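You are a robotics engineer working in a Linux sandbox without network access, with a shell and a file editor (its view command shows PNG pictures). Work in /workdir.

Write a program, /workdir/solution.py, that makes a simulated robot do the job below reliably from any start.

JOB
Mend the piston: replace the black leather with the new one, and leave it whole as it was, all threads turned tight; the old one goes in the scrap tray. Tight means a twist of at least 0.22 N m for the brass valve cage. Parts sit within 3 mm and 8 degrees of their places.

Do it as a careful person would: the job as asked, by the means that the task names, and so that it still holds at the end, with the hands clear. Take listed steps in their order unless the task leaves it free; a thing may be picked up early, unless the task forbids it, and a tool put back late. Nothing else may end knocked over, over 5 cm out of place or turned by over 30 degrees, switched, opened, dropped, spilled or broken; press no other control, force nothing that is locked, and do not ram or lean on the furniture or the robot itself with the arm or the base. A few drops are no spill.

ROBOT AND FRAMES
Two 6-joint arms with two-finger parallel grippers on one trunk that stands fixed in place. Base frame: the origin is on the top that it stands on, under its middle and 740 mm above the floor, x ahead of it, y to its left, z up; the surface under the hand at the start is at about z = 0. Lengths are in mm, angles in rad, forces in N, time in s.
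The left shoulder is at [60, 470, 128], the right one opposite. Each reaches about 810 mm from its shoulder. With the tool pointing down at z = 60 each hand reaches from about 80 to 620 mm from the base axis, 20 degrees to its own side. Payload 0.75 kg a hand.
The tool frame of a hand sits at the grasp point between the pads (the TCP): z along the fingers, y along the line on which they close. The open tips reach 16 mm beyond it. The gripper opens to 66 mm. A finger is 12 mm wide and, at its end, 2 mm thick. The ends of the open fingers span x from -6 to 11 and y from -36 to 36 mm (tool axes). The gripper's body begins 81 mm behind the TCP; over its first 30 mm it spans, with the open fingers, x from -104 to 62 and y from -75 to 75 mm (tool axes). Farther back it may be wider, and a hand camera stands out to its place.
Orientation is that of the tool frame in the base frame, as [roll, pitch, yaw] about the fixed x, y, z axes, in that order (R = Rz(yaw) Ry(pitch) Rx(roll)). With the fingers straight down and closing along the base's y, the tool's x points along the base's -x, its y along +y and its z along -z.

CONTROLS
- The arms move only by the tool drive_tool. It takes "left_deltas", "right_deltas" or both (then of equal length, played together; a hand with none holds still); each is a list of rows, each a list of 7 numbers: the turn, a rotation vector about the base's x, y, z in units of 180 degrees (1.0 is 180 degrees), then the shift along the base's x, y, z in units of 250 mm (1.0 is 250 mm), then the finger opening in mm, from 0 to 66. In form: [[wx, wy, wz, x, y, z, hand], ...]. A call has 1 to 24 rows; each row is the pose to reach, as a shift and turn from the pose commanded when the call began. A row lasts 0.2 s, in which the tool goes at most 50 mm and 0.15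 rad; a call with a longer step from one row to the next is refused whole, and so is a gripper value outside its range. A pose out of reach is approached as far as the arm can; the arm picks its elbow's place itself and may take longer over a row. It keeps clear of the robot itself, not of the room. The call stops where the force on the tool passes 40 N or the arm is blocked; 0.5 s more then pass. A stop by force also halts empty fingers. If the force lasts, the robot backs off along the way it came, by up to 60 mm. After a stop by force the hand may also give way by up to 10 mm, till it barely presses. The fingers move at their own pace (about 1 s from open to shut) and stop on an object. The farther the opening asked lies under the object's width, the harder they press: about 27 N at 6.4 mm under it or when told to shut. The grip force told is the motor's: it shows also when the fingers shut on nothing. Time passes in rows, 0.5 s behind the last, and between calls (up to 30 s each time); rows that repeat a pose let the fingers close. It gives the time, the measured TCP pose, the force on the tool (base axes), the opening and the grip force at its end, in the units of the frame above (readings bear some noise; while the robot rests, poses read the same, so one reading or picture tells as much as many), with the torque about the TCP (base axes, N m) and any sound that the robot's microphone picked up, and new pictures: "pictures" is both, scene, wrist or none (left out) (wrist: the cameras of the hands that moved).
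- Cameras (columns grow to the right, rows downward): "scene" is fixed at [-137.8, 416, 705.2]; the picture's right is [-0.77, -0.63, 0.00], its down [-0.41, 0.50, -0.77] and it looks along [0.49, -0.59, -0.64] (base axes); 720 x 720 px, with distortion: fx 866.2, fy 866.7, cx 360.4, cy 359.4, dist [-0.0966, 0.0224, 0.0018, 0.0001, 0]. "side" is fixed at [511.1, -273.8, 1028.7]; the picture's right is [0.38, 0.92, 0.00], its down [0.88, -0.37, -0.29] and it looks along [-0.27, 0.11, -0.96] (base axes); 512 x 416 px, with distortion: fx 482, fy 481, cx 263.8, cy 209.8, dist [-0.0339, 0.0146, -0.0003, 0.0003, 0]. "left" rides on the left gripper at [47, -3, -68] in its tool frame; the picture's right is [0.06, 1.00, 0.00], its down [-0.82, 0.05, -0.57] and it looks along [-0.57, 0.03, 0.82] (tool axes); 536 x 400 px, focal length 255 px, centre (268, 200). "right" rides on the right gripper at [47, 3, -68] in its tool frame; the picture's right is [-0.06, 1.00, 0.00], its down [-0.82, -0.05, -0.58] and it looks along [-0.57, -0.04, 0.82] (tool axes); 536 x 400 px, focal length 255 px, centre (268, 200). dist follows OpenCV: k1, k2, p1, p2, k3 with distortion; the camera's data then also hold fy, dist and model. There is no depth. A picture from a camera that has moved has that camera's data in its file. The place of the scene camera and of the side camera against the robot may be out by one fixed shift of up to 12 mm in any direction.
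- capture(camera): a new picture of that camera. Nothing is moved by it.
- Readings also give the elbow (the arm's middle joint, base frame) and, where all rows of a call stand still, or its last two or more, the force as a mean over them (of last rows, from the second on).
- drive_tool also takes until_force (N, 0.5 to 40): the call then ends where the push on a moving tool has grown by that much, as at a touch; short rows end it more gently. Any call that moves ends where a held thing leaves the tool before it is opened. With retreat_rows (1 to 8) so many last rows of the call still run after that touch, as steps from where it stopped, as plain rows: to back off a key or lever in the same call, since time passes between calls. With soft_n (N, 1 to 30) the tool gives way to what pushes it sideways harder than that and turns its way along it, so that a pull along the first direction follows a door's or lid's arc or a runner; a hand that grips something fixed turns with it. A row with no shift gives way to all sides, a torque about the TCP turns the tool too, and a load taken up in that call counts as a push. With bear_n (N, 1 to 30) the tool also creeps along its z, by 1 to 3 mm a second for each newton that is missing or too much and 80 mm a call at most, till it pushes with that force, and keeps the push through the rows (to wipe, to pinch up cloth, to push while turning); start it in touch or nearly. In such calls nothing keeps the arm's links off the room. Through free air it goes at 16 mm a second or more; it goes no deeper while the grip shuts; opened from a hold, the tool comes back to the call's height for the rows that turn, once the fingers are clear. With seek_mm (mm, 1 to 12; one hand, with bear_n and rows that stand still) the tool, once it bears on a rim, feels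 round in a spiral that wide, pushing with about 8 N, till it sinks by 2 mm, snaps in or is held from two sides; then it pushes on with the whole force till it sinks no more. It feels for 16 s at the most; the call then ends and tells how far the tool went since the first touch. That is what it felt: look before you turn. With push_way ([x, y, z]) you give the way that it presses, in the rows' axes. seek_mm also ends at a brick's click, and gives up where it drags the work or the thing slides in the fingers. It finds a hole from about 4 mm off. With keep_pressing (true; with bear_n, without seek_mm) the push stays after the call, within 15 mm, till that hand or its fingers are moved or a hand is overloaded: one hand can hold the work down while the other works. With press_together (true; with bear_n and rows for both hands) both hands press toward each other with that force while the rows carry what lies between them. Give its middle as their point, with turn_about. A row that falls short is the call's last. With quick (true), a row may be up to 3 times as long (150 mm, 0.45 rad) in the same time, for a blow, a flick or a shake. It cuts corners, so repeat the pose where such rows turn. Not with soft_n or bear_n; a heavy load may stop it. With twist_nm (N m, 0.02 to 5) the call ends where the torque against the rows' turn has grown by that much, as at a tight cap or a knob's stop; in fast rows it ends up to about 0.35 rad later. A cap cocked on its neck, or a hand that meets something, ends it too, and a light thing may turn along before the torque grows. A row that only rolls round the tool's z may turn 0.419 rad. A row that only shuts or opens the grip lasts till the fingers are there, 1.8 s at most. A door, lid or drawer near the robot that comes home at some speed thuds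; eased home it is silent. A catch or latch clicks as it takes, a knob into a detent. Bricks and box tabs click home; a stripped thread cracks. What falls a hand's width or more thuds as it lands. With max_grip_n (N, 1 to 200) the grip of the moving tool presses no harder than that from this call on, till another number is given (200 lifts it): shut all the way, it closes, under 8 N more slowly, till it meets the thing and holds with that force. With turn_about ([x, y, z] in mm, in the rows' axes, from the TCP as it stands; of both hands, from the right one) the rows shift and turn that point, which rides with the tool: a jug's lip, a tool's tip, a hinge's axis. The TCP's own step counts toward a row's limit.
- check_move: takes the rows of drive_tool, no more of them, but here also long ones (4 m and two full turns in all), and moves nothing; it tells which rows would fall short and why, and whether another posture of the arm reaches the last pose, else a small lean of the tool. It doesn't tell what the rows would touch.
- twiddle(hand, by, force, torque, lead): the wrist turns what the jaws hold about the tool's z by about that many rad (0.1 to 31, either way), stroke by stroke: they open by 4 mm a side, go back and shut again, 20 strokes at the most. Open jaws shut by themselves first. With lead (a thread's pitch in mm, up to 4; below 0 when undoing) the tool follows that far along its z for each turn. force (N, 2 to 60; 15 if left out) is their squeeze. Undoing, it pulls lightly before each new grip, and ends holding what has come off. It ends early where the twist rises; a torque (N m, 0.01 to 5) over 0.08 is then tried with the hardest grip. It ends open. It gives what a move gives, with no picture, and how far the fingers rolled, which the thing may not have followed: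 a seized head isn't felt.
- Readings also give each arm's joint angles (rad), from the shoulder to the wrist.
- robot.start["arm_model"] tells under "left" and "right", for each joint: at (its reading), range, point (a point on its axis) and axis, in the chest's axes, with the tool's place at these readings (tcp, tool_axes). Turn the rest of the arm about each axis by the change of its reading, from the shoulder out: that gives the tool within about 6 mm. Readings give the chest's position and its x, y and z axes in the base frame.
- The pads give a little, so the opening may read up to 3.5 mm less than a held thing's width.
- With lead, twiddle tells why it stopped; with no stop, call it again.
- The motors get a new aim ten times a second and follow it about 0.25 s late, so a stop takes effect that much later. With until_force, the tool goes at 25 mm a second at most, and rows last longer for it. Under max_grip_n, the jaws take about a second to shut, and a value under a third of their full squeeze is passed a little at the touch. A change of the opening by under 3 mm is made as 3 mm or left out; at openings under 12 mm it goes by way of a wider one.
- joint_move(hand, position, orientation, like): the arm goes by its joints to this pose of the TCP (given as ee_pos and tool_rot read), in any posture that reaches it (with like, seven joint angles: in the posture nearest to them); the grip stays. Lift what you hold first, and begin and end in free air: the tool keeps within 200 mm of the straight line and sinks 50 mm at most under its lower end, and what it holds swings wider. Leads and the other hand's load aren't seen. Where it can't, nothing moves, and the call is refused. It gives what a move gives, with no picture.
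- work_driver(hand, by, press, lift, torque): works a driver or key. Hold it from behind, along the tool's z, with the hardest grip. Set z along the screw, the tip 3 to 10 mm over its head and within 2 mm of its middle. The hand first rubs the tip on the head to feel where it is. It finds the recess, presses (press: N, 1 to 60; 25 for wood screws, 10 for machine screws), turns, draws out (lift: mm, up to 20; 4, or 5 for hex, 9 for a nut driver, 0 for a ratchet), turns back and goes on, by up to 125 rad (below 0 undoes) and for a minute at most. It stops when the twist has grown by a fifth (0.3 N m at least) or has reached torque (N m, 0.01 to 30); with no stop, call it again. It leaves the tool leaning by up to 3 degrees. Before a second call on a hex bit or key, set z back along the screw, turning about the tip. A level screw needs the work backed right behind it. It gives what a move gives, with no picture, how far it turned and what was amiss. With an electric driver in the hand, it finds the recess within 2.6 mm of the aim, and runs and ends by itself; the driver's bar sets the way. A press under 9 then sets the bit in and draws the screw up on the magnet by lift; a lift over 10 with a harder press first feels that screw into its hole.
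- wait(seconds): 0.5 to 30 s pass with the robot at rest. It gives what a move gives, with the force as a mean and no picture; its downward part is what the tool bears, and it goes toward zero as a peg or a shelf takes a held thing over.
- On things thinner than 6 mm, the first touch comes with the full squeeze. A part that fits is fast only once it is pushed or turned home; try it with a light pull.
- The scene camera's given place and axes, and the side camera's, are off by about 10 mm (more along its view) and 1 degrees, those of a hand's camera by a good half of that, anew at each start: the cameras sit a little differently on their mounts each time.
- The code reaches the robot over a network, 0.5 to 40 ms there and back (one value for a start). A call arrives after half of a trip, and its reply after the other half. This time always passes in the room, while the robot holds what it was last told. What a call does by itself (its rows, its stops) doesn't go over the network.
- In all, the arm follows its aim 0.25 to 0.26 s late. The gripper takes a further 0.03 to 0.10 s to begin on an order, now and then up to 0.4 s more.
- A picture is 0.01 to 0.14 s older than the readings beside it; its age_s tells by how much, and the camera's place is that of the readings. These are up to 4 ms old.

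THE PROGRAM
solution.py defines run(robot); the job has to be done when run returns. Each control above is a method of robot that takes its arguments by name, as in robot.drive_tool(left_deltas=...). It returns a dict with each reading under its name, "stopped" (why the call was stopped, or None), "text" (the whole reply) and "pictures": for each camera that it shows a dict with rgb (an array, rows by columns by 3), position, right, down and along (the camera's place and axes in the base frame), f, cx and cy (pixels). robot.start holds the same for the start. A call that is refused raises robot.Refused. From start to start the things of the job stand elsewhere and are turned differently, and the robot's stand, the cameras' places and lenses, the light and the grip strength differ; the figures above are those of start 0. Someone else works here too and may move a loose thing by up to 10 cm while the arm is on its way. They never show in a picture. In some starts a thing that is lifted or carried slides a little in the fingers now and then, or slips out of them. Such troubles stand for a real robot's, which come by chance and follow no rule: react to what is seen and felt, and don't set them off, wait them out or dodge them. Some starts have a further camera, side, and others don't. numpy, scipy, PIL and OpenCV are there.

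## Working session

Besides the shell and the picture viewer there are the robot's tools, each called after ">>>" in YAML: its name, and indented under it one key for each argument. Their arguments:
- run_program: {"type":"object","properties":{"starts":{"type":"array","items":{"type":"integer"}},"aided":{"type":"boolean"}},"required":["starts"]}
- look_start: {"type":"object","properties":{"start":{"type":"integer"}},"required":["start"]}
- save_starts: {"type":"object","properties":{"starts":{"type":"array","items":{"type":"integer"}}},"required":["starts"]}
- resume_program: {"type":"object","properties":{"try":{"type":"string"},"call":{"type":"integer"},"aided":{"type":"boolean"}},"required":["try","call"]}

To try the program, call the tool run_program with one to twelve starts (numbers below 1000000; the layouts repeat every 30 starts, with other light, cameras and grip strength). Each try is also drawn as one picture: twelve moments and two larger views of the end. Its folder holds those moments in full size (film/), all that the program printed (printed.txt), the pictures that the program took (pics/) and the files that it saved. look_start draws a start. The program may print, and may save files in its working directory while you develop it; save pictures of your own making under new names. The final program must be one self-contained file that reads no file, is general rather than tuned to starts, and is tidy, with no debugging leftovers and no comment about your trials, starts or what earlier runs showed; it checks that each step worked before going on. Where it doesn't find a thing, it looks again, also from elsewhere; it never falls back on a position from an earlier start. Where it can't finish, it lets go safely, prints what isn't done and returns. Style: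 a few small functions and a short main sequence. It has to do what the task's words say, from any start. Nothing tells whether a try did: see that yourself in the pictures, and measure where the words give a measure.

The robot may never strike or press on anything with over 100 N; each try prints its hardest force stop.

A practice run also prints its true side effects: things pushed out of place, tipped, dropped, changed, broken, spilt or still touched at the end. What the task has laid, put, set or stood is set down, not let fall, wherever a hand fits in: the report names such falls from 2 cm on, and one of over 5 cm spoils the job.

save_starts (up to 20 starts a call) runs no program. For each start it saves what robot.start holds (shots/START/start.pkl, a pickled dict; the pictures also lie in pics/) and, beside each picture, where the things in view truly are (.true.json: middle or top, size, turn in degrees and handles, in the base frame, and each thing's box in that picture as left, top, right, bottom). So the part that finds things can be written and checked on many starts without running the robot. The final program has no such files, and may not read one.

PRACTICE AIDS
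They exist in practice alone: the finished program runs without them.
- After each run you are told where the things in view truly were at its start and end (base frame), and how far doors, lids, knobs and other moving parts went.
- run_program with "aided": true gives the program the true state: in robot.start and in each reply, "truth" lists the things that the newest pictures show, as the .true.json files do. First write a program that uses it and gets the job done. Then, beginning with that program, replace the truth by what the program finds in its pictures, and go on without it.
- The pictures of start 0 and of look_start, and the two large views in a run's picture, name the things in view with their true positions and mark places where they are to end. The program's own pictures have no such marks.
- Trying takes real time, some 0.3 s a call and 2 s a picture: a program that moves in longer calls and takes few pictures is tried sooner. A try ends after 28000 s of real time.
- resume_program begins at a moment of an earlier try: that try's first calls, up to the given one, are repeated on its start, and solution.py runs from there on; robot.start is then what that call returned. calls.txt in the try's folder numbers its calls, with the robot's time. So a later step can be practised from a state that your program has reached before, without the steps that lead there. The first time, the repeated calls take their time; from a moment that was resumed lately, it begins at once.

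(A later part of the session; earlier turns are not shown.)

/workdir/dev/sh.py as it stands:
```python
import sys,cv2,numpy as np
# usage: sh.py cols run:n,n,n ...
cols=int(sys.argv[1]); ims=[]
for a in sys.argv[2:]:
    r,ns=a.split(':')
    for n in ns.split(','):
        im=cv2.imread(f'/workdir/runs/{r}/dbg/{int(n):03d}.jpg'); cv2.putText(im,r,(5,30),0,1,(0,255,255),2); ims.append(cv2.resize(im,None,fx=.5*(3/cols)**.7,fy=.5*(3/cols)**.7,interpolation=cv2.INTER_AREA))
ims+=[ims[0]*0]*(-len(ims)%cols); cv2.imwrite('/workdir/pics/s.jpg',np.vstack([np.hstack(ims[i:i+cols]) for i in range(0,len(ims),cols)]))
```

View /workdir/pics/s.jpg

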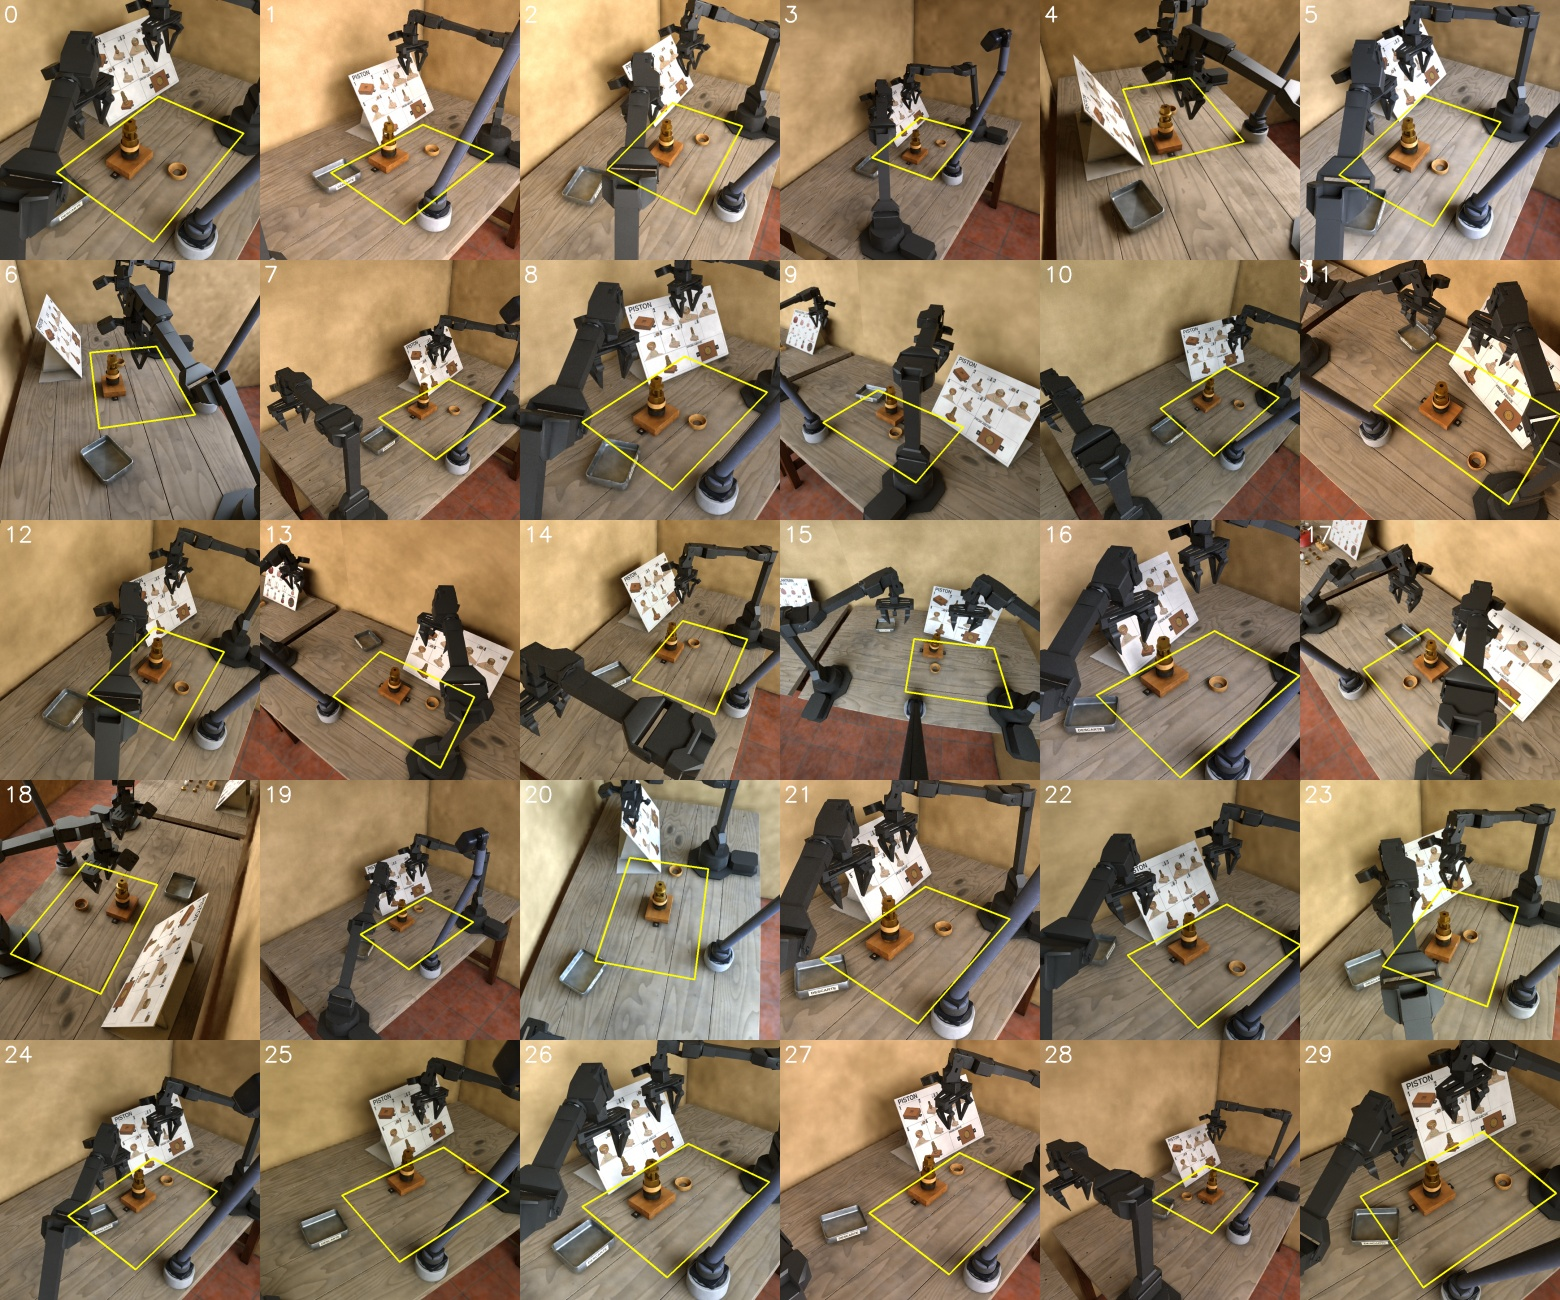

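>>> run_program:
  starts: [13,20,22,6,7,8,9,10,29,28,2,5]
  aided: true

```text
start 13: the program ran to its end; ended at 964 s after 655 calls; force stops 0; side effects: none; picture: runs/025_start13/film.png
truly, at the start (base frame, mm): piston body middle [245.0, -170.0, 61.0], turned -90.0 degrees; new leather middle [285.0, -344.0, 9.0], turned -177.0 degrees; brass spacer ring middle [245.0, -170.0, 55.0], turned -90.0 degrees; new leather middle [245.0, -170.0, 77.0], turned -90.0 degrees; brass poppet middle [245.0, -170.0, 109.0], turned -90.0 degrees; brass valve cage middle [245.0, -170.0, 116.0], turned -90.0 degrees; black leather middle [245.0, -170.0, 47.0], turned -90.0 degrees; scrap tray top [454.0, 153.0, 4.0], turned -22.0 degrees; piston leaflet middle [470.0, -342.0, 133.0], turned -95.0 degrees
truly, at the end (base frame, mm): piston body middle [245.0, -170.0, 61.0], turned -92.0 degrees; new leather middle [246.0, -169.0, 47.0], turned 117.0 degrees; brass spacer ring middle [245.0, -170.0, 55.0], turned -108.0 degrees; new leather middle [245.0, -170.0, 77.0], turned -174.0 degrees; brass poppet middle [244.0, -170.0, 109.0], turned -92.0 degrees; brass valve cage middle [245.0, -170.0, 116.0], turned -123.0 degrees; black leather middle [452.0, 156.0, 13.0], turned -95.0 degrees; scrap tray top [454.0, 153.0, 4.0], turned -22.0 degrees; piston leaflet middle [470.0, -342.0, 133.0], turned -95.0 degrees; scrap tray middle [454.0, 153.0, 15.0], turned -112.0 degrees
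_tray<scrap<run m=0.89 [453.4 161.2  -6.1] tilt[ 1.9 -2. ] yaw -111  0.7s
The piston is mended and tight, and the black leather is in the scrap tray.

start 20: the program ran to its end; ended at 2097 s after 1093 calls; force stops 0; side effects: none; picture: runs/025_start20/film.png
truly, at the start (base frame, mm): piston body middle [245.0, -170.0, 61.0], turned -90.0 degrees; new leather middle [211.0, -376.0, 9.0], turned -48.0 degrees; brass spacer ring middle [245.0, -170.0, 55.0], turned -90.0 degrees; new leather middle [245.0, -170.0, 77.0], turned -90.0 degrees; brass poppet middle [245.0, -170.0, 109.0], turned -90.0 degrees; brass valve cage middle [245.0, -170.0, 116.0], turned -90.0 degrees; black leather middle [245.0, -170.0, 47.0], turned -90.0 degrees; scrap tray top [456.0, 147.0, 4.0], turned -18.0 degrees; piston leaflet middle [410.0, -546.0, 133.0], turned -78.0 degrees; scrap tray middle [456.0, 147.0, 15.0], turned -108.0 degrees
truly, at the end (base frame, mm): piston body middle [245.0, -170.0, 61.0], turned -90.0 degrees; new leather middle [245.0, -170.0, 47.0], turned -35.0 degrees; brass spacer ring middle [245.0, -170.0, 55.0], turned -105.0 degrees; new leather middle [245.0, -170.0, 77.0], turned -94.0 degrees; brass poppet middle [245.0, -170.0, 109.0], turned -84.0 degrees; brass valve cage middle [245.0, -170.0, 116.0], turned 49.0 degrees; black leather middle [179.0, 24.0, 9.0], turned -23.0 degrees; scrap tray top [456.0, 147.0, 4.0], turned -18.0 degrees; scrap tray middle [456.0, 147.0, 15.0], turned -108.0 degrees; piston leaflet middle [419.0, -548.0, 133.0], turned -80.0 degrees
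ing 0
  [201/v191] see_held<park<let_go m=0.42 [185.4  20.6  28. ] tilt[-4.5 13.3] yaw -74 held [ 2.  0. 21.] tilt[ 0. -0.] inv yaw 0 oval 0.000 2.6s

start 22: the program ran to its end; ended at 986 s after 699 calls; force stops 0; side effects: none; picture: runs/025_start22/film.png
truly, at the start (base frame, mm): piston body middle [345.0, -120.0, 61.0], turned -90.0 degrees; new leather middle [170.0, -180.0, 9.0], turned 57.0 degrees; brass spacer ring middle [345.0, -120.0, 55.0], turned -90.0 degrees; new leather middle [345.0, -120.0, 77.0], turned -90.0 degrees; brass poppet middle [345.0, -120.0, 109.0], turned -90.0 degrees; brass valve cage middle [345.0, -120.0, 116.0], turned -90.0 degrees; black leather middle [345.0, -120.0, 47.0], turned -90.0 degrees; scrap tray top [557.0, 138.0, 4.0], turned 39.0 degrees; piston leaflet middle [573.0, -239.0, 133.0], turned -80.0 degrees; scrap tray middle [557.0, 138.0, 15.0], turned -51.0 degrees
truly, at the end (base frame, mm): piston body middle [345.0, -120.0, 61.0], turned -93.0 degrees; new leather middle [345.0, -121.0, 47.0], turned -3.0 degrees; brass spacer ring middle [345.0, -121.0, 55.0], turned -93.0 degrees; new leather middle [345.0, -121.0, 77.0], turned -93.0 degrees; brass poppet middle [344.0, -120.0, 109.0], turned -92.0 degrees; brass valve cage middle [345.0, -120.0, 116.0], turned 123.0 degrees; black leather middle [564.0, 141.0, 13.0], turned 105.0 degrees; scrap tray top [555.0, 140.0, 4.0], turned 39.0 degrees; piston leaflet middle [573.0, -239.0, 133.0], turned -80.0 degrees
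n_tray<scrap<run m=0.82 [561.7 145.1  -8.5] tilt[-0.7 -1.5] yaw -54  0.8s
The piston is mended and tight, and the black leather is in the scrap tray.

start 6: the program ran to its end; ended at 955 s after 658 calls; force stops 0; side effects: none; picture: runs/025_start6/film.png
truly, at the start (base frame, mm): piston body middle [345.0, -170.0, 61.0], turned -90.0 degrees; new leather middle [291.0, -354.0, 9.0], turned 145.0 degrees; brass spacer ring middle [345.0, -170.0, 55.0], turned -90.0 degrees; new leather middle [345.0, -170.0, 77.0], turned -90.0 degrees; brass poppet middle [345.0, -170.0, 109.0], turned -90.0 degrees; brass valve cage middle [345.0, -170.0, 116.0], turned -90.0 degrees; black leather middle [345.0, -170.0, 47.0], turned -90.0 degrees; scrap tray top [415.0, 193.0, 4.0], turned 29.0 degrees; scrap tray middle [415.0, 193.0, 15.0], turned -61.0 degrees; piston leaflet middle [568.0, -472.0, 133.0], turned -91.0 degrees
truly, at the end (base frame, mm): piston body middle [345.0, -170.0, 61.0], turned -93.0 degrees; new leather middle [345.0, -170.0, 47.0], turned 118.0 degrees; brass spacer ring middle [345.0, -170.0, 55.0], turned -100.0 degrees; new leather middle [345.0, -170.0, 77.0], turned -101.0 degrees; brass poppet middle [345.0, -169.0, 109.0], turned -91.0 degrees; brass valve cage middle [345.0, -170.0, 116.0], turned -31.0 degrees; black leather middle [415.0, 194.0, 13.0], turned 105.0 degrees; scrap tray top [415.0, 193.0, 4.0], turned 29.0 degrees; scrap tray middle [415.0, 193.0, 15.0], turned -61.0 degrees; piston leaflet middle [568.0, -472.0, 133.0], turned -91.0 degrees
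_in_tray<scrap<run m=0.81 [414.5 192.9   3.1] tilt[0.1 0.8] yaw -57  0.6s
The piston is mended and tight, and the black leather is in the scrap tray.

start 7: the program ran to its end; ended at 468 s after 243 calls; force stops 0; side effects: none; picture: runs/025_start7/film.png
truly, at the start (base frame, mm): piston body middle [345.0, -170.0, 61.0], turned -90.0 degrees; new leather middle [230.0, -282.0, 9.0], turned -48.0 degrees; brass spacer ring middle [345.0, -170.0, 55.0], turned -90.0 degrees; new leather middle [345.0, -170.0, 77.0], turned -90.0 degrees; brass poppet middle [345.0, -170.0, 109.0], turned -90.0 degrees; brass valve cage middle [345.0, -170.0, 116.0], turned -90.0 degrees; black leather middle [345.0, -170.0, 47.0], turned -90.0 degrees; scrap tray top [318.0, 138.0, 4.0], turned 3.0 degrees; piston leaflet middle [531.0, -459.0, 133.0], turned -82.0 degrees; scrap tray middle [318.0, 138.0, 15.0], turned -87.0 degrees
truly, at the end (base frame, mm): piston body middle [350.0, -166.0, 64.0], turned -89.0 degrees; new leather middle [230.0, -282.0, 9.0], turned -48.0 degrees; brass spacer ring middle [350.0, -166.0, 58.0], turned -92.0 degrees; new leather middle [353.0, -163.0, 79.0], turned -91.0 degrees; brass poppet middle [357.0, -160.0, 111.0], turned -89.0 degrees; brass valve cage middle [358.0, -159.0, 126.0], turned -110.0 degrees; black leather middle [348.0, -168.0, 50.0], turned -90.0 degrees; scrap tray top [318.0, 138.0, 4.0], turned 3.0 degrees; piston leaflet middle [531.0, -459.0, 133.0], turned -82.0 degrees; scrap tray middle [318.0, 138.0, 15.0], turned -87.0 degrees
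 ring, remove the black leather, mount the new leather, mount the spacer ring, mount the upper leather, mount the valve cage, scrap the black leather

start 8: the program ran to its end; ended at 1010 s after 738 calls; force stops 0; side effects: none; picture: runs/025_start8/film.png
truly, at the start (base frame, mm): piston body middle [295.0, -120.0, 61.0], turned -90.0 degrees; new leather middle [185.0, -190.0, 9.0], turned 29.0 degrees; brass spacer ring middle [295.0, -120.0, 55.0], turned -90.0 degrees; new leather middle [295.0, -120.0, 77.0], turned -90.0 degrees; brass poppet middle [295.0, -120.0, 109.0], turned -90.0 degrees; brass valve cage middle [295.0, -120.0, 116.0], turned -90.0 degrees; black leather middle [295.0, -120.0, 47.0], turned -90.0 degrees; scrap tray top [259.0, 97.0, 4.0], turned 27.0 degrees; piston leaflet middle [473.0, -464.0, 133.0], turned -103.0 degrees; scrap tray middle [259.0, 97.0, 15.0], turned -63.0 degrees
truly, at the end (base frame, mm): piston body middle [295.0, -120.0, 61.0], turned -92.0 degrees; new leather middle [295.0, -119.0, 47.0], turned -80.0 degrees; brass spacer ring middle [295.0, -120.0, 55.0], turned -82.0 degrees; new leather middle [295.0, -120.0, 77.0], turned -90.0 degrees; brass poppet middle [294.0, -120.0, 109.0], turned -92.0 degrees; brass valve cage middle [295.0, -120.0, 116.0], turned -134.0 degrees; black leather middle [262.0, 79.0, 13.0], turned -46.0 degrees; scrap tray top [263.0, 91.0, 4.0], turned 27.0 degrees; piston leaflet middle [473.0, -464.0, 133.0], turned -103.0 degrees; scrap tray middle [263.0, 91.0, 15.0], turned -63.0 degrees
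_in_tray<scrap<run m=0.80 [257.8  67.   -1.6] tilt[2.7 5. ] yaw -59  0.6s
The piston is mended and tight, and the black leather is in the scrap tray.

start 9: the program ran to its end; ended at 930 s after 664 calls; force stops 0; side effects: none; picture: runs/025_start9/film.png
truly, at the start (base frame, mm): piston body middle [295.0, -170.0, 61.0], turned -90.0 degrees; new leather middle [212.0, -264.0, 9.0], turned -126.0 degrees; brass spacer ring middle [295.0, -170.0, 55.0], turned -90.0 degrees; new leather middle [295.0, -170.0, 77.0], turned -90.0 degrees; brass poppet middle [295.0, -170.0, 109.0], turned -90.0 degrees; brass valve cage middle [295.0, -170.0, 116.0], turned -90.0 degrees; black leather middle [295.0, -170.0, 47.0], turned -90.0 degrees; scrap tray top [362.0, 33.0, 4.0], turned 16.0 degrees; piston leaflet middle [474.0, -529.0, 133.0], turned -104.0 degrees
truly, at the end (base frame, mm): piston body middle [295.0, -170.0, 61.0], turned -93.0 degrees; new leather middle [295.0, -170.0, 47.0], turned -123.0 degrees; brass spacer ring middle [295.0, -171.0, 55.0], turned -94.0 degrees; new leather middle [295.0, -171.0, 77.0], turned -94.0 degrees; brass poppet middle [295.0, -169.0, 109.0], turned -90.0 degrees; brass valve cage middle [295.0, -170.0, 116.0], turned 88.0 degrees; black leather middle [355.0, 26.0, 13.0], turned 100.0 degrees; scrap tray top [365.0, 27.0, 4.0], turned 16.0 degrees; piston leaflet middle [474.0, -529.0, 133.0], turned -104.0 degrees
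_in_tray<scrap<run m=0.83 [347.6  26.    2.3] tilt[2.4 1.3] yaw -73  0.6s
The piston is mended and tight, and the black leather is in the scrap tray.

start 10: the program ran to its end; ended at 921 s after 633 calls; force stops 0; side effects: none; picture: runs/025_start10/film.png
truly, at the start (base frame, mm): piston body middle [295.0, -170.0, 61.0], turned -90.0 degrees; new leather middle [168.0, -284.0, 9.0], turned -121.0 degrees; brass spacer ring middle [295.0, -170.0, 55.0], turned -90.0 degrees; new leather middle [295.0, -170.0, 77.0], turned -90.0 degrees; brass poppet middle [295.0, -170.0, 109.0], turned -90.0 degrees; brass valve cage middle [295.0, -170.0, 116.0], turned -90.0 degrees; black leather middle [295.0, -170.0, 47.0], turned -90.0 degrees; scrap tray top [283.0, 106.0, 4.0], turned 1.0 degrees; piston leaflet middle [515.0, -451.0, 133.0], turned -101.0 degrees
truly, at the end (base frame, mm): piston body middle [295.0, -170.0, 61.0], turned -93.0 degrees; new leather middle [295.0, -170.0, 47.0], turned -128.0 degrees; brass spacer ring middle [295.0, -170.0, 55.0], turned -110.0 degrees; new leather middle [296.0, -170.0, 77.0], turned -99.0 degrees; brass poppet middle [294.0, -170.0, 109.0], turned -92.0 degrees; brass valve cage middle [295.0, -170.0, 116.0], turned -25.0 degrees; black leather middle [287.0, 101.0, 13.0], turned 77.0 degrees; scrap tray top [283.0, 106.0, 4.0], turned 1.0 degrees; piston leaflet middle [515.0, -451.0, 133.0], turned -101.0 degrees; scrap tray middle [283.0, 106.0, 15.0], turned -89.0 degrees
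n_tray<scrap<run m=0.87 [286.1  93.3  -5. ] tilt[-2.7  1.9] yaw -90  0.6s
The piston is mended and tight, and the black leather is in the scrap tray.

start 29: the program ran to its end; ended at 513 s after 318 calls; force stops 0; side effects: none; picture: runs/025_start29/film.png
truly, at the start (base frame, mm): piston body middle [295.0, -120.0, 61.0], turned -90.0 degrees; new leather middle [205.0, -347.0, 9.0], turned -54.0 degrees; brass spacer ring middle [295.0, -120.0, 55.0], turned -90.0 degrees; new leather middle [295.0, -120.0, 77.0], turned -90.0 degrees; brass poppet middle [295.0, -120.0, 109.0], turned -90.0 degrees; brass valve cage middle [295.0, -120.0, 116.0], turned -90.0 degrees; black leather middle [295.0, -120.0, 47.0], turned -90.0 degrees; scrap tray top [297.0, 80.0, 4.0], turned -33.0 degrees; scrap tray middle [297.0, 80.0, 15.0], turned -123.0 degrees; piston leaflet middle [490.0, -392.0, 133.0], turned -91.0 degrees
truly, at the end (base frame, mm): piston body middle [292.0, -115.0, 63.0], turned -90.0 degrees; new leather middle [293.0, -116.0, 49.0], turned 4.0 degrees; brass spacer ring middle [291.0, -399.0, 13.0], turned -12.0 degrees; new leather middle [310.0, -277.0, 9.0], turned -32.0 degrees; brass poppet middle [288.0, -108.0, 111.0], turned -90.0 degrees; brass valve cage middle [135.0, -174.0, 45.0], turned -5.0 degrees; black leather middle [162.0, -36.0, 9.0], turned -33.0 degrees; scrap tray top [297.0, 80.0, 4.0], turned -33.0 degrees; scrap tray middle [297.0, 80.0, 15.0], turned -123.0 degrees; piston leaflet middle [490.0, -392.0, 133.0], turned -91.0 degrees
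he new leather failed. Not done: mount the new leather, mount the spacer ring, mount the upper leather, mount the valve cage, scrap the black leather

start 28: the program ran to its end; ended at 546 s after 210 calls; force stops 0; side effects: none; picture: runs/025_start28/film.png
truly, at the start (base frame, mm): piston body middle [245.0, -170.0, 61.0], turned -90.0 degrees; new leather middle [337.0, -74.0, 9.0], turned -11.0 degrees; brass spacer ring middle [245.0, -170.0, 55.0], turned -90.0 degrees; new leather middle [245.0, -170.0, 77.0], turned -90.0 degrees; brass poppet middle [245.0, -170.0, 109.0], turned -90.0 degrees; brass valve cage middle [245.0, -170.0, 116.0], turned -90.0 degrees; black leather middle [245.0, -170.0, 47.0], turned -90.0 degrees; scrap tray top [379.0, 89.0, 4.0], turned 19.0 degrees; piston leaflet middle [502.0, -356.0, 133.0], turned -89.0 degrees
truly, at the end (base frame, mm): piston body middle [245.0, -170.0, 61.0], turned -88.0 degrees; new leather middle [337.0, -74.0, 9.0], turned -11.0 degrees; brass spacer ring middle [245.0, -170.0, 55.0], turned -88.0 degrees; new leather middle [245.0, -170.0, 77.0], turned -88.0 degrees; brass poppet middle [244.0, -170.0, 109.0], turned -88.0 degrees; brass valve cage middle [78.0, -264.0, 22.0], turned 24.0 degrees; black leather middle [245.0, -170.0, 47.0], turned -88.0 degrees; scrap tray top [379.0, 89.0, 4.0], turned 19.0 degrees; piston leaflet middle [502.0, -356.0, 133.0], turned -89.0 degrees; scrap tray middle [379.0, 89.0, 15.0], turned -71.0 degrees
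ution.py", line 1101, in insist
    raise Trouble(f"every try with the {part.name} failed")
<run_path>.Trouble: every try with the valve cage failed

start 2: the program ran to its end; ended at 1877 s after 553 calls; force stops 0; side effects: none; picture: runs/025_start2/film.png
truly, at the start (base frame, mm): piston body middle [295.0, -120.0, 61.0], turned -90.0 degrees; new leather middle [199.0, -260.0, 9.0], turned -61.0 degrees; brass spacer ring middle [295.0, -120.0, 55.0], turned -90.0 degrees; new leather middle [295.0, -120.0, 77.0], turned -90.0 degrees; brass poppet middle [295.0, -120.0, 109.0], turned -90.0 degrees; brass valve cage middle [295.0, -120.0, 116.0], turned -90.0 degrees; black leather middle [295.0, -120.0, 47.0], turned -90.0 degrees; scrap tray top [458.0, 167.0, 4.0], turned 14.0 degrees; scrap tray middle [458.0, 167.0, 15.0], turned -76.0 degrees; piston leaflet middle [510.0, -450.0, 133.0], turned -90.0 degrees
truly, at the end (base frame, mm): piston body middle [295.0, -120.0, 61.0], turned -89.0 degrees; new leather middle [199.0, -260.0, 9.0], turned -61.0 degrees; brass spacer ring middle [294.0, -120.0, 55.0], turned -89.0 degrees; new leather middle [294.0, -120.0, 77.0], turned -89.0 degrees; brass poppet middle [295.0, -119.0, 109.0], turned -88.0 degrees; brass valve cage middle [117.0, -231.0, 22.0], turned -74.0 degrees; black leather middle [294.0, -120.0, 47.0], turned -89.0 degrees; scrap tray top [458.0, 167.0, 4.0], turned 14.0 degrees; scrap tray middle [458.0, 167.0, 15.0], turned -76.0 degrees
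ution.py", line 1101, in insist
    raise Trouble(f"every try with the {part.name} failed")
<run_path>.Trouble: every try with the valve cage failed

start 5: the program ran to its end; ended at 1401 s after 705 calls; force stops 0; side effects: piston cage is still touched; picture: runs/025_start5/film.png
truly, at the start (base frame, mm): piston body middle [295.0, -120.0, 61.0], turned -90.0 degrees; new leather middle [179.0, -126.0, 9.0], turned 20.0 degrees; brass spacer ring middle [295.0, -120.0, 55.0], turned -90.0 degrees; new leather middle [295.0, -120.0, 77.0], turned -90.0 degrees; brass poppet middle [295.0, -120.0, 109.0], turned -90.0 degrees; brass valve cage middle [295.0, -120.0, 116.0], turned -90.0 degrees; black leather middle [295.0, -120.0, 47.0], turned -90.0 degrees; scrap tray top [284.0, 135.0, 4.0], turned 23.0 degrees; scrap tray middle [284.0, 135.0, 15.0], turned -67.0 degrees; piston leaflet middle [538.0, -455.0, 133.0], turned -87.0 degrees
truly, at the end (base frame, mm): piston body middle [295.0, -115.0, 63.0], turned -90.0 degrees; new leather middle [179.0, -126.0, 9.0], turned 20.0 degrees; brass spacer ring middle [295.0, -116.0, 57.0], turned -90.0 degrees; new leather middle [295.0, -113.0, 79.0], turned -91.0 degrees; brass poppet middle [294.0, -108.0, 111.0], turned -93.0 degrees; brass valve cage middle [294.0, -107.0, 118.0], turned 176.0 degrees; black leather middle [295.0, -117.0, 49.0], turned -90.0 degrees; scrap tray top [284.0, 135.0, 4.0], turned 23.0 degrees; scrap tray middle [284.0, 135.0, 15.0], turned -67.0 degrees; piston leaflet middle [538.0, -455.0, 133.0], turned -87.0 degrees
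e(self.reply["stopped"])
<run_path>.Trouble: stopped in row 1 (right hand): the held thing left the tool; the commanded pose is now the measured one
```

```bash
cd /workdir && echo == 7; awk '/^remove/{f=1} f' runs/025_start7/log.txt | cut -c1-170 | head -48; echo == 29; awk '/^remove black/{f=1} f' runs/025_start29/log.txt | cut -c1-170 | head -32; echo == 5; awk '/^mount/{f=1} f' runs/025_start5/log.txt | grep -v "^  roll" | cut -c1-400 | tail -50 | head -32
```

```text
== 7
remove valve cage call 16 t=35
  [12/v6] see_piston<unscrew<lift_off m=0.64 [ 348.7 -181.4    0.9] tilt[-1.  0.] yaw -3  0.4s
  [13/v7] see_on_stem<grip_cage<unscrew m=0.63 [ 348.3 -175.7   70.2] tilt[0.3 0.1] yaw -63 h=69.3 0.3s
  roll 3.14 got 3.13 drift [-0.7  0.4  1.1] T -0.06 w 30.8
  [14/v8] see_on_stem<grip_cage<unscrew m=0.68 [ 347.  -177.4   71. ] tilt[0.8 1.6] yaw -64 h=70.1 0.3s
  roll 3.14 got 3.13 drift [-0.6  0.7  1.3] T -0.06 w 30.8
  [15/v9] see_on_stem<grip_cage<unscrew m=0.68 [ 346.4 -177.3   72.4] tilt[1.1 1.5] yaw -66 h=71.5 0.3s
  roll 3.14 got 3.13 drift [-1.6  2.3  1.5] T -0.07 w 30.8
  [16/v10] see_on_stem<grip_cage<unscrew m=0.70 [ 346.5 -177.2   73.2] tilt[1.1 1.6] yaw -68 h=72.3 0.3s
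  roll 3.14 got 3.13 drift [-1.8 -0.9  2.2] T -0.05 w 30.8
  [17/v11] see_on_stem<grip_cage<unscrew m=0.69 [ 346.5 -176.9   74. ] tilt[1.1 1.4] yaw -71 h=73.1 0.3s
  roll 3.14 got 3.13 drift [0.1 1.1 1.5] T -0.05 w 30.8
  [18/v12] see_on_stem<grip_cage<unscrew m=0.63 [ 347.4 -175.9   74.6] tilt[0.4 0.6] yaw -74 h=73.7 0.3s
  roll 3.14 got 3.13 drift [-0.6  1.   1.7] T -0.07 w 30.8
  [19/v13] see_on_stem<grip_cage<unscrew m=0.72 [ 346.7 -177.4   76.1] tilt[1.1 1.6] yaw -76 h=75.2 0.3s
  roll 3.14 got 3.12 drift [ 3.  -0.7  1.3] T -0.12 w 30.8
  [20/v14] see_on_stem<grip_cage<unscrew m=0.69 [ 346.9 -177.4   77.3] tilt[0.9 1.6] yaw -78 h=76.4 0.3s
  roll 3.14 got 3.12 drift [-0.5 -1.4  1.4] T -0.1 w 30.8
  [21/v15] see_on_stem<grip_cage<unscrew m=0.69 [ 347.3 -177.9   78.3] tilt[0.8 1.6] yaw -79 h=77.4 0.3s
  roll 3.14 got 3.13 drift [-0.3 -1.1  0.3] T -0.06 w 30.8
  [22/v16] see_on_stem<grip_cage<unscrew m=0.60 [ 347.7 -174.4   78.6] tilt[ 0.2 -0.6] yaw -19 h=77.7 0.3s
  roll 3.14 got 3.13 drift [ 2.3 -1.3 -0.1] T -0.07 w 30.8
  [23/v17] see_on_stem<grip_cage<unscrew m=0.58 [ 347.4 -174.4   79.1] tilt[ 0.2 -0.5] yaw -20 h=78.2 0.3s
  roll 3.14 got 3.14 drift [1.1 0.  0.1] T -0.02 w 30.8
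  [24/v18] see_on_stem<grip_cage<unscrew m=0.59 [ 347.5 -174.7   78.7] tilt[-0.  -0.4] yaw -20 h=77.8 0.3s
  roll 3.14 got 3.12 drift [-0.9 -1.1  4.5] T -0.12 w 30.8
  [25/v19] see_on_stem<grip_cage<unscrew m=0.69 [ 347.4 -177.7   78.2] tilt[0.8 1.6] yaw -23 h=77.3 0.3s
  STOPPED call 120 stopped in row 7 (right hand): the held thing left the tool; the commanded pose is now the measured one roll<unscrew<lift_off<remove [ 345.5 -183.3  16
  TROUBLE in remove stopped in row 7 (right hand): the held thing left the tool; the commanded pose is now the measured one
Setback: stopped in row 7 (right hand): the held thing left the tool; the commanded pose is now the measured one.
recover valve cage call 120 t=275
  [26/v20] see_piston<is_on_stem<recover m=0.66 [ 348.8 -182.3   -2. ] tilt[-0.8  1.9] yaw -3  0.4s
  [27/v20] see_on_stem<is_on_stem<recover m=0.72 [ 347.6 -179.4   78. ] tilt[0.8 2.3] yaw 36 h=80.0 0.3s
remove valve cage call 125 t=285
  [28/v21] see_piston<unscrew<lift_off m=0.75 [ 348.  -182.2   -1.5] tilt[0.2 1.9] yaw -3  0.4s
  [29/v22] see_on_stem<grip_cage<unscrew m=0.72 [ 347.5 -177.9   78.9] tilt[0.7 1.8] yaw -24 h=80.5 0.3s
  STOPPED call 136 stopped in row 6 (right hand): the held thing left the tool; the commanded pose is now the measured one roll<unscrew<lift_off<remove [ 353.7 -173.4  16
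  TROUBLE in remove stopped in row 6 (right hand): the held thing left the tool; the commanded pose is now the measured one
Setback: stopped in row 6 (right hand): the held thing left the tool; the commanded pose is now the measured one.
recover valve cage call 136 t=302
  [30/v23] see_piston<is_on_stem<recover m=0.73 [ 347.1 -181.9   -0.3] tilt[0.1 2.3] yaw -3  0.4s
  [31/v23] see_on_stem<is_on_stem<recover m=0.73 [ 347.6 -178.7   78.5] tilt[0.8 2.3] yaw 36 h=78.9 0.3s
remove valve cage call 141 t=311
  [32/v24] see_piston<unscrew<lift_off m=0.73 [ 348.3 -182.4   -1.2] tilt[-0.6  2.1] yaw -3  0.4s
  [33/v25] see_on_stem<grip_cage<unscrew m=0.71 [ 347.7 -177.9   78.6] tilt[0.7 1.8] yaw -24 h=79.9 0.3s
  STOPPED call 150 stopped in row 10 (right hand): the held thing left the tool; the commanded pose is now the measured one roll<unscrew<lift_off<remove [ 351.4 -181.8  1
  TROUBLE in remove stopped in row 10 (right hand): the held thing left the tool; the commanded pose is now the measured one
Setback: stopped in row 10 (right hand): the held thing left the tool; the commanded pose is now the measured one.
== 29
remove black leather call 195 t=363
  [31/v26] see_piston<take_off<lift_off m=0.73 [ 285.9 -111.     1.5] tilt[ 2.  -2.3] yaw -6  0.2s
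  -> width 55.2
  -> roomiest [156.4 -33.6  22.9] tilt[ 2.6 -1.5] inv yaw 78 crowding 11
  [32/v27] see_held<park<remove m=0.71 [156.2 -35.3  26.3] tilt[ 2.6 -1.4] yaw 78 held [ 1.5  0.  20.5] tilt[-0.2 -0.3] inv yaw 0 oval 0.000 0.3s
  contact set_down<park z=21.4 goal z=15.4
  -> set down [155.7 -33.5   0.9] tilt[ 2.4 -1.7] yaw 78 over ground -1.0
  [33/v28] spot<park<remove m=0.75 [154.5 -32.7   1. ] tilt[ 1.8 -1.6] yaw -0 stances [0.75, 0, 0] 0.1s
mount new leather call 233 t=415
  -> roomiest [ 206.  -326.2   18.8] tilt[ 2. -2.] inv yaw -25 crowding 4
  [34/v29] spot<pick_up<fetch m=0.82 [ 198.  -338.3    0.4] tilt[ 0.9 -2.6] yaw -0 stances [0.82, 0.47, 0] 0.2s
  -> roomiest [ 199.7 -340.7   21.3] tilt[ 0.9 -2.6] inv yaw -47 crowding 0
  [35/v30] spot<pick_up<fetch m=0.85 [ 199.6 -339.3    0.7] tilt[ 0.9 -2.9] yaw -0 stances [0.85, 0.55, 0] 0.2s
  -> roomiest [ 201.3 -341.9   21.6] tilt[ 0.9 -2.9] inv yaw -47 crowding 0
  -> width 51.0
  [36/v31] see_held<thread_on<mount m=0.73 [ 294.1 -114.8  139.1] tilt[ 2.6 -1.7] yaw 23 held [-2.6 -0.1 20.5] tilt[ 0.5 -0.4] inv yaw -0 oval 0.050 0.4s
  [37/v32] see_piston<mount<run m=0.40 [ 285.8 -111.     1.6] tilt[ 1.3 -1.5] yaw -6  0.2s
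  TROUBLE in mount the piston does not look as it should
Setback: the piston does not look as it should.
recover new leather call 288 t=486
  [38/v33] see_piston<is_on_stem<recover m=0.44 [ 284.8 -109.2    2.3] tilt[ 0.5 -0.5] yaw -6  0.2s
  TROUBLE in recover the piston does not look as it should
Setback: the piston does not look as it should.
recover new leather call 293 t=491
  [39/v34] see_piston<is_on_stem<recover m=0.43 [ 285.5 -108.8   -0.2] tilt[ 0.2 -0.9] yaw -7  0.2s
  TROUBLE in recover the piston does not look as it should
Setback: the piston does not look as it should.
recover new leather call 298 t=496
  [40/v35] see_piston<is_on_stem<recover m=0.44 [ 285.6 -108.7    0. ] tilt[ 0.3 -1.1] yaw -7  0.2s
  TROUBLE in recover the piston does not look as it should
Setback: the piston does not look as it should.
recover new leather call 302 t=499
== 5
mount valve cage call 466 t=1093
  -> roomiest [ 229.6 -287.4   87.4] tilt[-0.9  2. ] inv yaw 46 crowding 0
  [94/v89] spot<pick_up<fetch m=0.77 [ 231.1 -290.5   -2.9] tilt[-0.9  2.1] yaw -13 stances [0.77, 0.44, 0] 0.7s
  -> roomiest [ 229.7 -287.2   87. ] tilt[-0.9  2.1] inv yaw 47 crowding 0
  [95/v90] see_held<thread_on<mount m=0.77 [ 296.3 -124.6  130.7] tilt[-0.1  2.6] yaw 20 held [ 1.6 -0.1 93.8] tilt[ 1.2 -0.1] inv yaw -0 oval 0.000 0.2s
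screw_on  call 500 t=1134
  [96/v91] see_piston<screw_on<mount m=0.84 [ 302.1 -126.9   -3.3] tilt[-1.5  1. ] yaw 0  0.4s
  [97/v92] see_on_stem<grip_cage<screw_on m=0.78 [ 300.1 -125.    77.2] tilt[-1.4  1.6] yaw 140 h=80.5 0.3s
  [98/v93] see_on_stem<grip_cage<screw_on m=0.79 [ 300.3 -124.8   76.1] tilt[-1.3  1.7] yaw 140 h=79.5 0.3s
  [99/v94] see_on_stem<grip_cage<screw_on m=0.80 [ 299.9 -124.7   75. ] tilt[-1.2  1.7] yaw 140 h=78.3 0.3s
  [100/v95] see_on_stem<grip_cage<screw_on m=0.78 [ 300.1 -124.3   74. ] tilt[-1.4  1.6] yaw 141 h=77.4 0.3s
  [101/v96] see_on_stem<grip_cage<screw_on m=0.77 [ 299.9 -124.4   73.1] tilt[-1.3  1.6] yaw 140 h=76.4 0.4s
  [102/v97] see_on_stem<grip_cage<screw_on m=0.79 [ 300.  -124.7   72. ] tilt[-1.3  1.6] yaw 141 h=75.4 0.4s
  [103/v98] see_on_stem<grip_cage<screw_on m=0.76 [ 299.4 -124.5   71.4] tilt[-1.2  1.5] yaw 141 h=74.7 0.3s
  [104/v99] see_on_stem<grip_cage<screw_on m=0.78 [ 299.8 -124.6   70.1] tilt[-1.3  1.6] yaw 142 h=73.4 0.4s
  [105/v100] see_on_stem<grip_cage<screw_on m=0.79 [ 299.8 -124.2   69.1] tilt[-1.2  1.6] yaw 141 h=72.5 0.4s
  twists 93 [0.12, 0.08, 0.09, 0.14, 0.07, 0.13, 0.04, 0.18, 0.36, 0.48, 0.62, 0.36]
  [106/v101] see_piston<mount<topple m=0.78 [ 302.7 -128.8   -2.8] tilt[-1.6  1.7] yaw 0  0.4s
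  [107/v101] see_on_stem<mount<topple m=0.79 [ 300.6 -126.1   68.9] tilt[-1.   2.1] yaw 24 h=71.8 0.3s
STRIP TEST 671
  [108/v102] see_on_stem<grip_cage<strip m=0.78 [ 299.4 -124.6   69.1] tilt[-1.3  1.7] yaw 144 h=72.1 0.3s
  STOPPED call 705 stopped in row 1 (right hand): the held thing left the tool; the commanded pose is now the measured one roll<strip<topple<run [ 300.4 -128.   160.2] tilt[-2.1  0.9] inv yaw 114 [1.8, 1.8, 2.3] 0.0
Traceback (most recent call last):
  File "solution.py", line 1273, in run
    try: MODES.get(START,_run)(robot)
         ~~~~~~~~~~~~~~~~~~~~~^^^^^^^
  File "solution.py", line 1270, in topple
    job.insist(job.mount,a,part); strip(job)
                                  ~~~~~^^^^^
  File "solution.py", line 1261, in strip
    a.roll(-.02); T.append(a.torque[2])
    ~~~~~~^^^^^^
```

```bash
cd /workdir && awk '/call 150/{f=1} f' runs/025_start7/log.txt | cut -c1-170 | grep -v "Setback\|TROUBLE" | tail -32; python3 dev/sh.py 3 025_start7:12,25,26 025_start29:31,37,38; ls runs/025_start7/dbg | tail -1; ls runs/025_start7/film
```

```text
recover valve cage call 180 t=382
  [42/v32] see_piston<is_on_stem<recover m=0.60 [ 346.9 -182.2   -0.2] tilt[2.  3.2] yaw -3  0.4s
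  [43/v32] see_on_stem<is_on_stem<recover m=0.40 [ 349.3 -173.9   75.8] tilt[2.4 3.4] yaw 15 h=76.3 0.3s
  [44/v33] spot<find<recover m=0.53 [ 398.7 -156.3   21.3] tilt[0.  4.6] yaw -23 stances [0.53, 0.42, 0.47] 1.8s
  [45/v34] spot<find<recover m=0.54 [ 235.8 -305.2   15.7] tilt[-7.9  3.6] yaw 33 stances [0.55, 0.46, 0.41] 2.9s
  [46/v35] spot<find<recover m=0.55 [ 414.6 -107.9   -7.7] tilt[1.7 1.2] yaw 49 stances [0.55, 0.39, 0.53] 2.3s
remove valve cage call 192 t=409
remove upper leather call 192 t=409
  [47/v36] see_piston<take_off<lift_off m=0.39 [ 348.  -180.6   -0.1] tilt[1.5 3.1] yaw -3  0.4s
recover upper leather call 195 t=416
  [48/v37] see_piston<is_on_stem<recover m=0.45 [ 347.5 -182.3   -1. ] tilt[1.  3.2] yaw -3  0.4s
recover upper leather call 201 t=422
  [49/v38] see_piston<is_on_stem<recover m=0.46 [ 347.6 -181.7    0.2] tilt[1.6 1.5] yaw -3  0.4s
  [50/v38] see_on_stem<is_on_stem<recover m=0.43 [ 353.  -174.4   66.3] tilt[1.3 1.3] yaw 11 h=66.5 0.1s
  [51/v39] spot<find<recover m=0.54 [ 427.  -119.8   19.3] tilt[ 13.4 -54.8] UP0.18 yaw -77 stances [0, 0, 0.65] 0.6s
  [52/v40] spot<find<recover m=0.70 [ 237.4 -305.2   11.6] tilt[2.1 1.8] yaw 0 stances [0.7, 0.58, 0] 0.4s
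remove upper leather call 210 t=435
remove spacer ring call 210 t=435
  [53/v41] see_piston<take_off<lift_off m=0.38 [ 347.7 -179.6   -0.7] tilt[1.2 1.2] yaw -3  0.4s
recover spacer ring call 213 t=440
  [54/v42] see_piston<is_on_stem<recover m=0.41 [ 347.2 -181.4   -0.7] tilt[1.6 2. ] yaw -3  0.3s
recover spacer ring call 217 t=444
  [55/v43] see_piston<is_on_stem<recover m=0.42 [ 347.4 -182.2   -1.3] tilt[1.6 3.5] yaw -3  0.3s
recover spacer ring call 223 t=450
  [56/v44] see_piston<is_on_stem<recover m=0.40 [ 347.8 -181.9   -1.6] tilt[1.5 1.6] yaw -3  0.3s
recover spacer ring call 227 t=453
  [57/v45] see_piston<is_on_stem<recover m=0.42 [ 347.5 -181.9   -0.6] tilt[1.  0.4] yaw -3  0.3s
recover spacer ring call 231 t=457
  [58/v46] see_piston<is_on_stem<recover m=0.41 [ 347.5 -181.8   -1. ] tilt[1.3 2.6] yaw -3  0.3s
recover spacer ring call 235 t=461
  [59/v47] see_piston<is_on_stem<recover m=0.43 [ 347.6 -182.    -0.9] tilt[0.9 1.6] yaw -3  0.3s
Stopped: every try with the spacer ring failed. Not done: remove the spacer ring, remove the black leather, mount the new leather, mount the spacer ring, mount the upper 
059.jpg
00_0s.png
01_31s.png
02_57s.png
03_74s.png
04_97s.png
05_126s.png
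06_165s.png
07_206s.png
08_261s.png
09_307s.png
10_384s.png
11_468s.png
```

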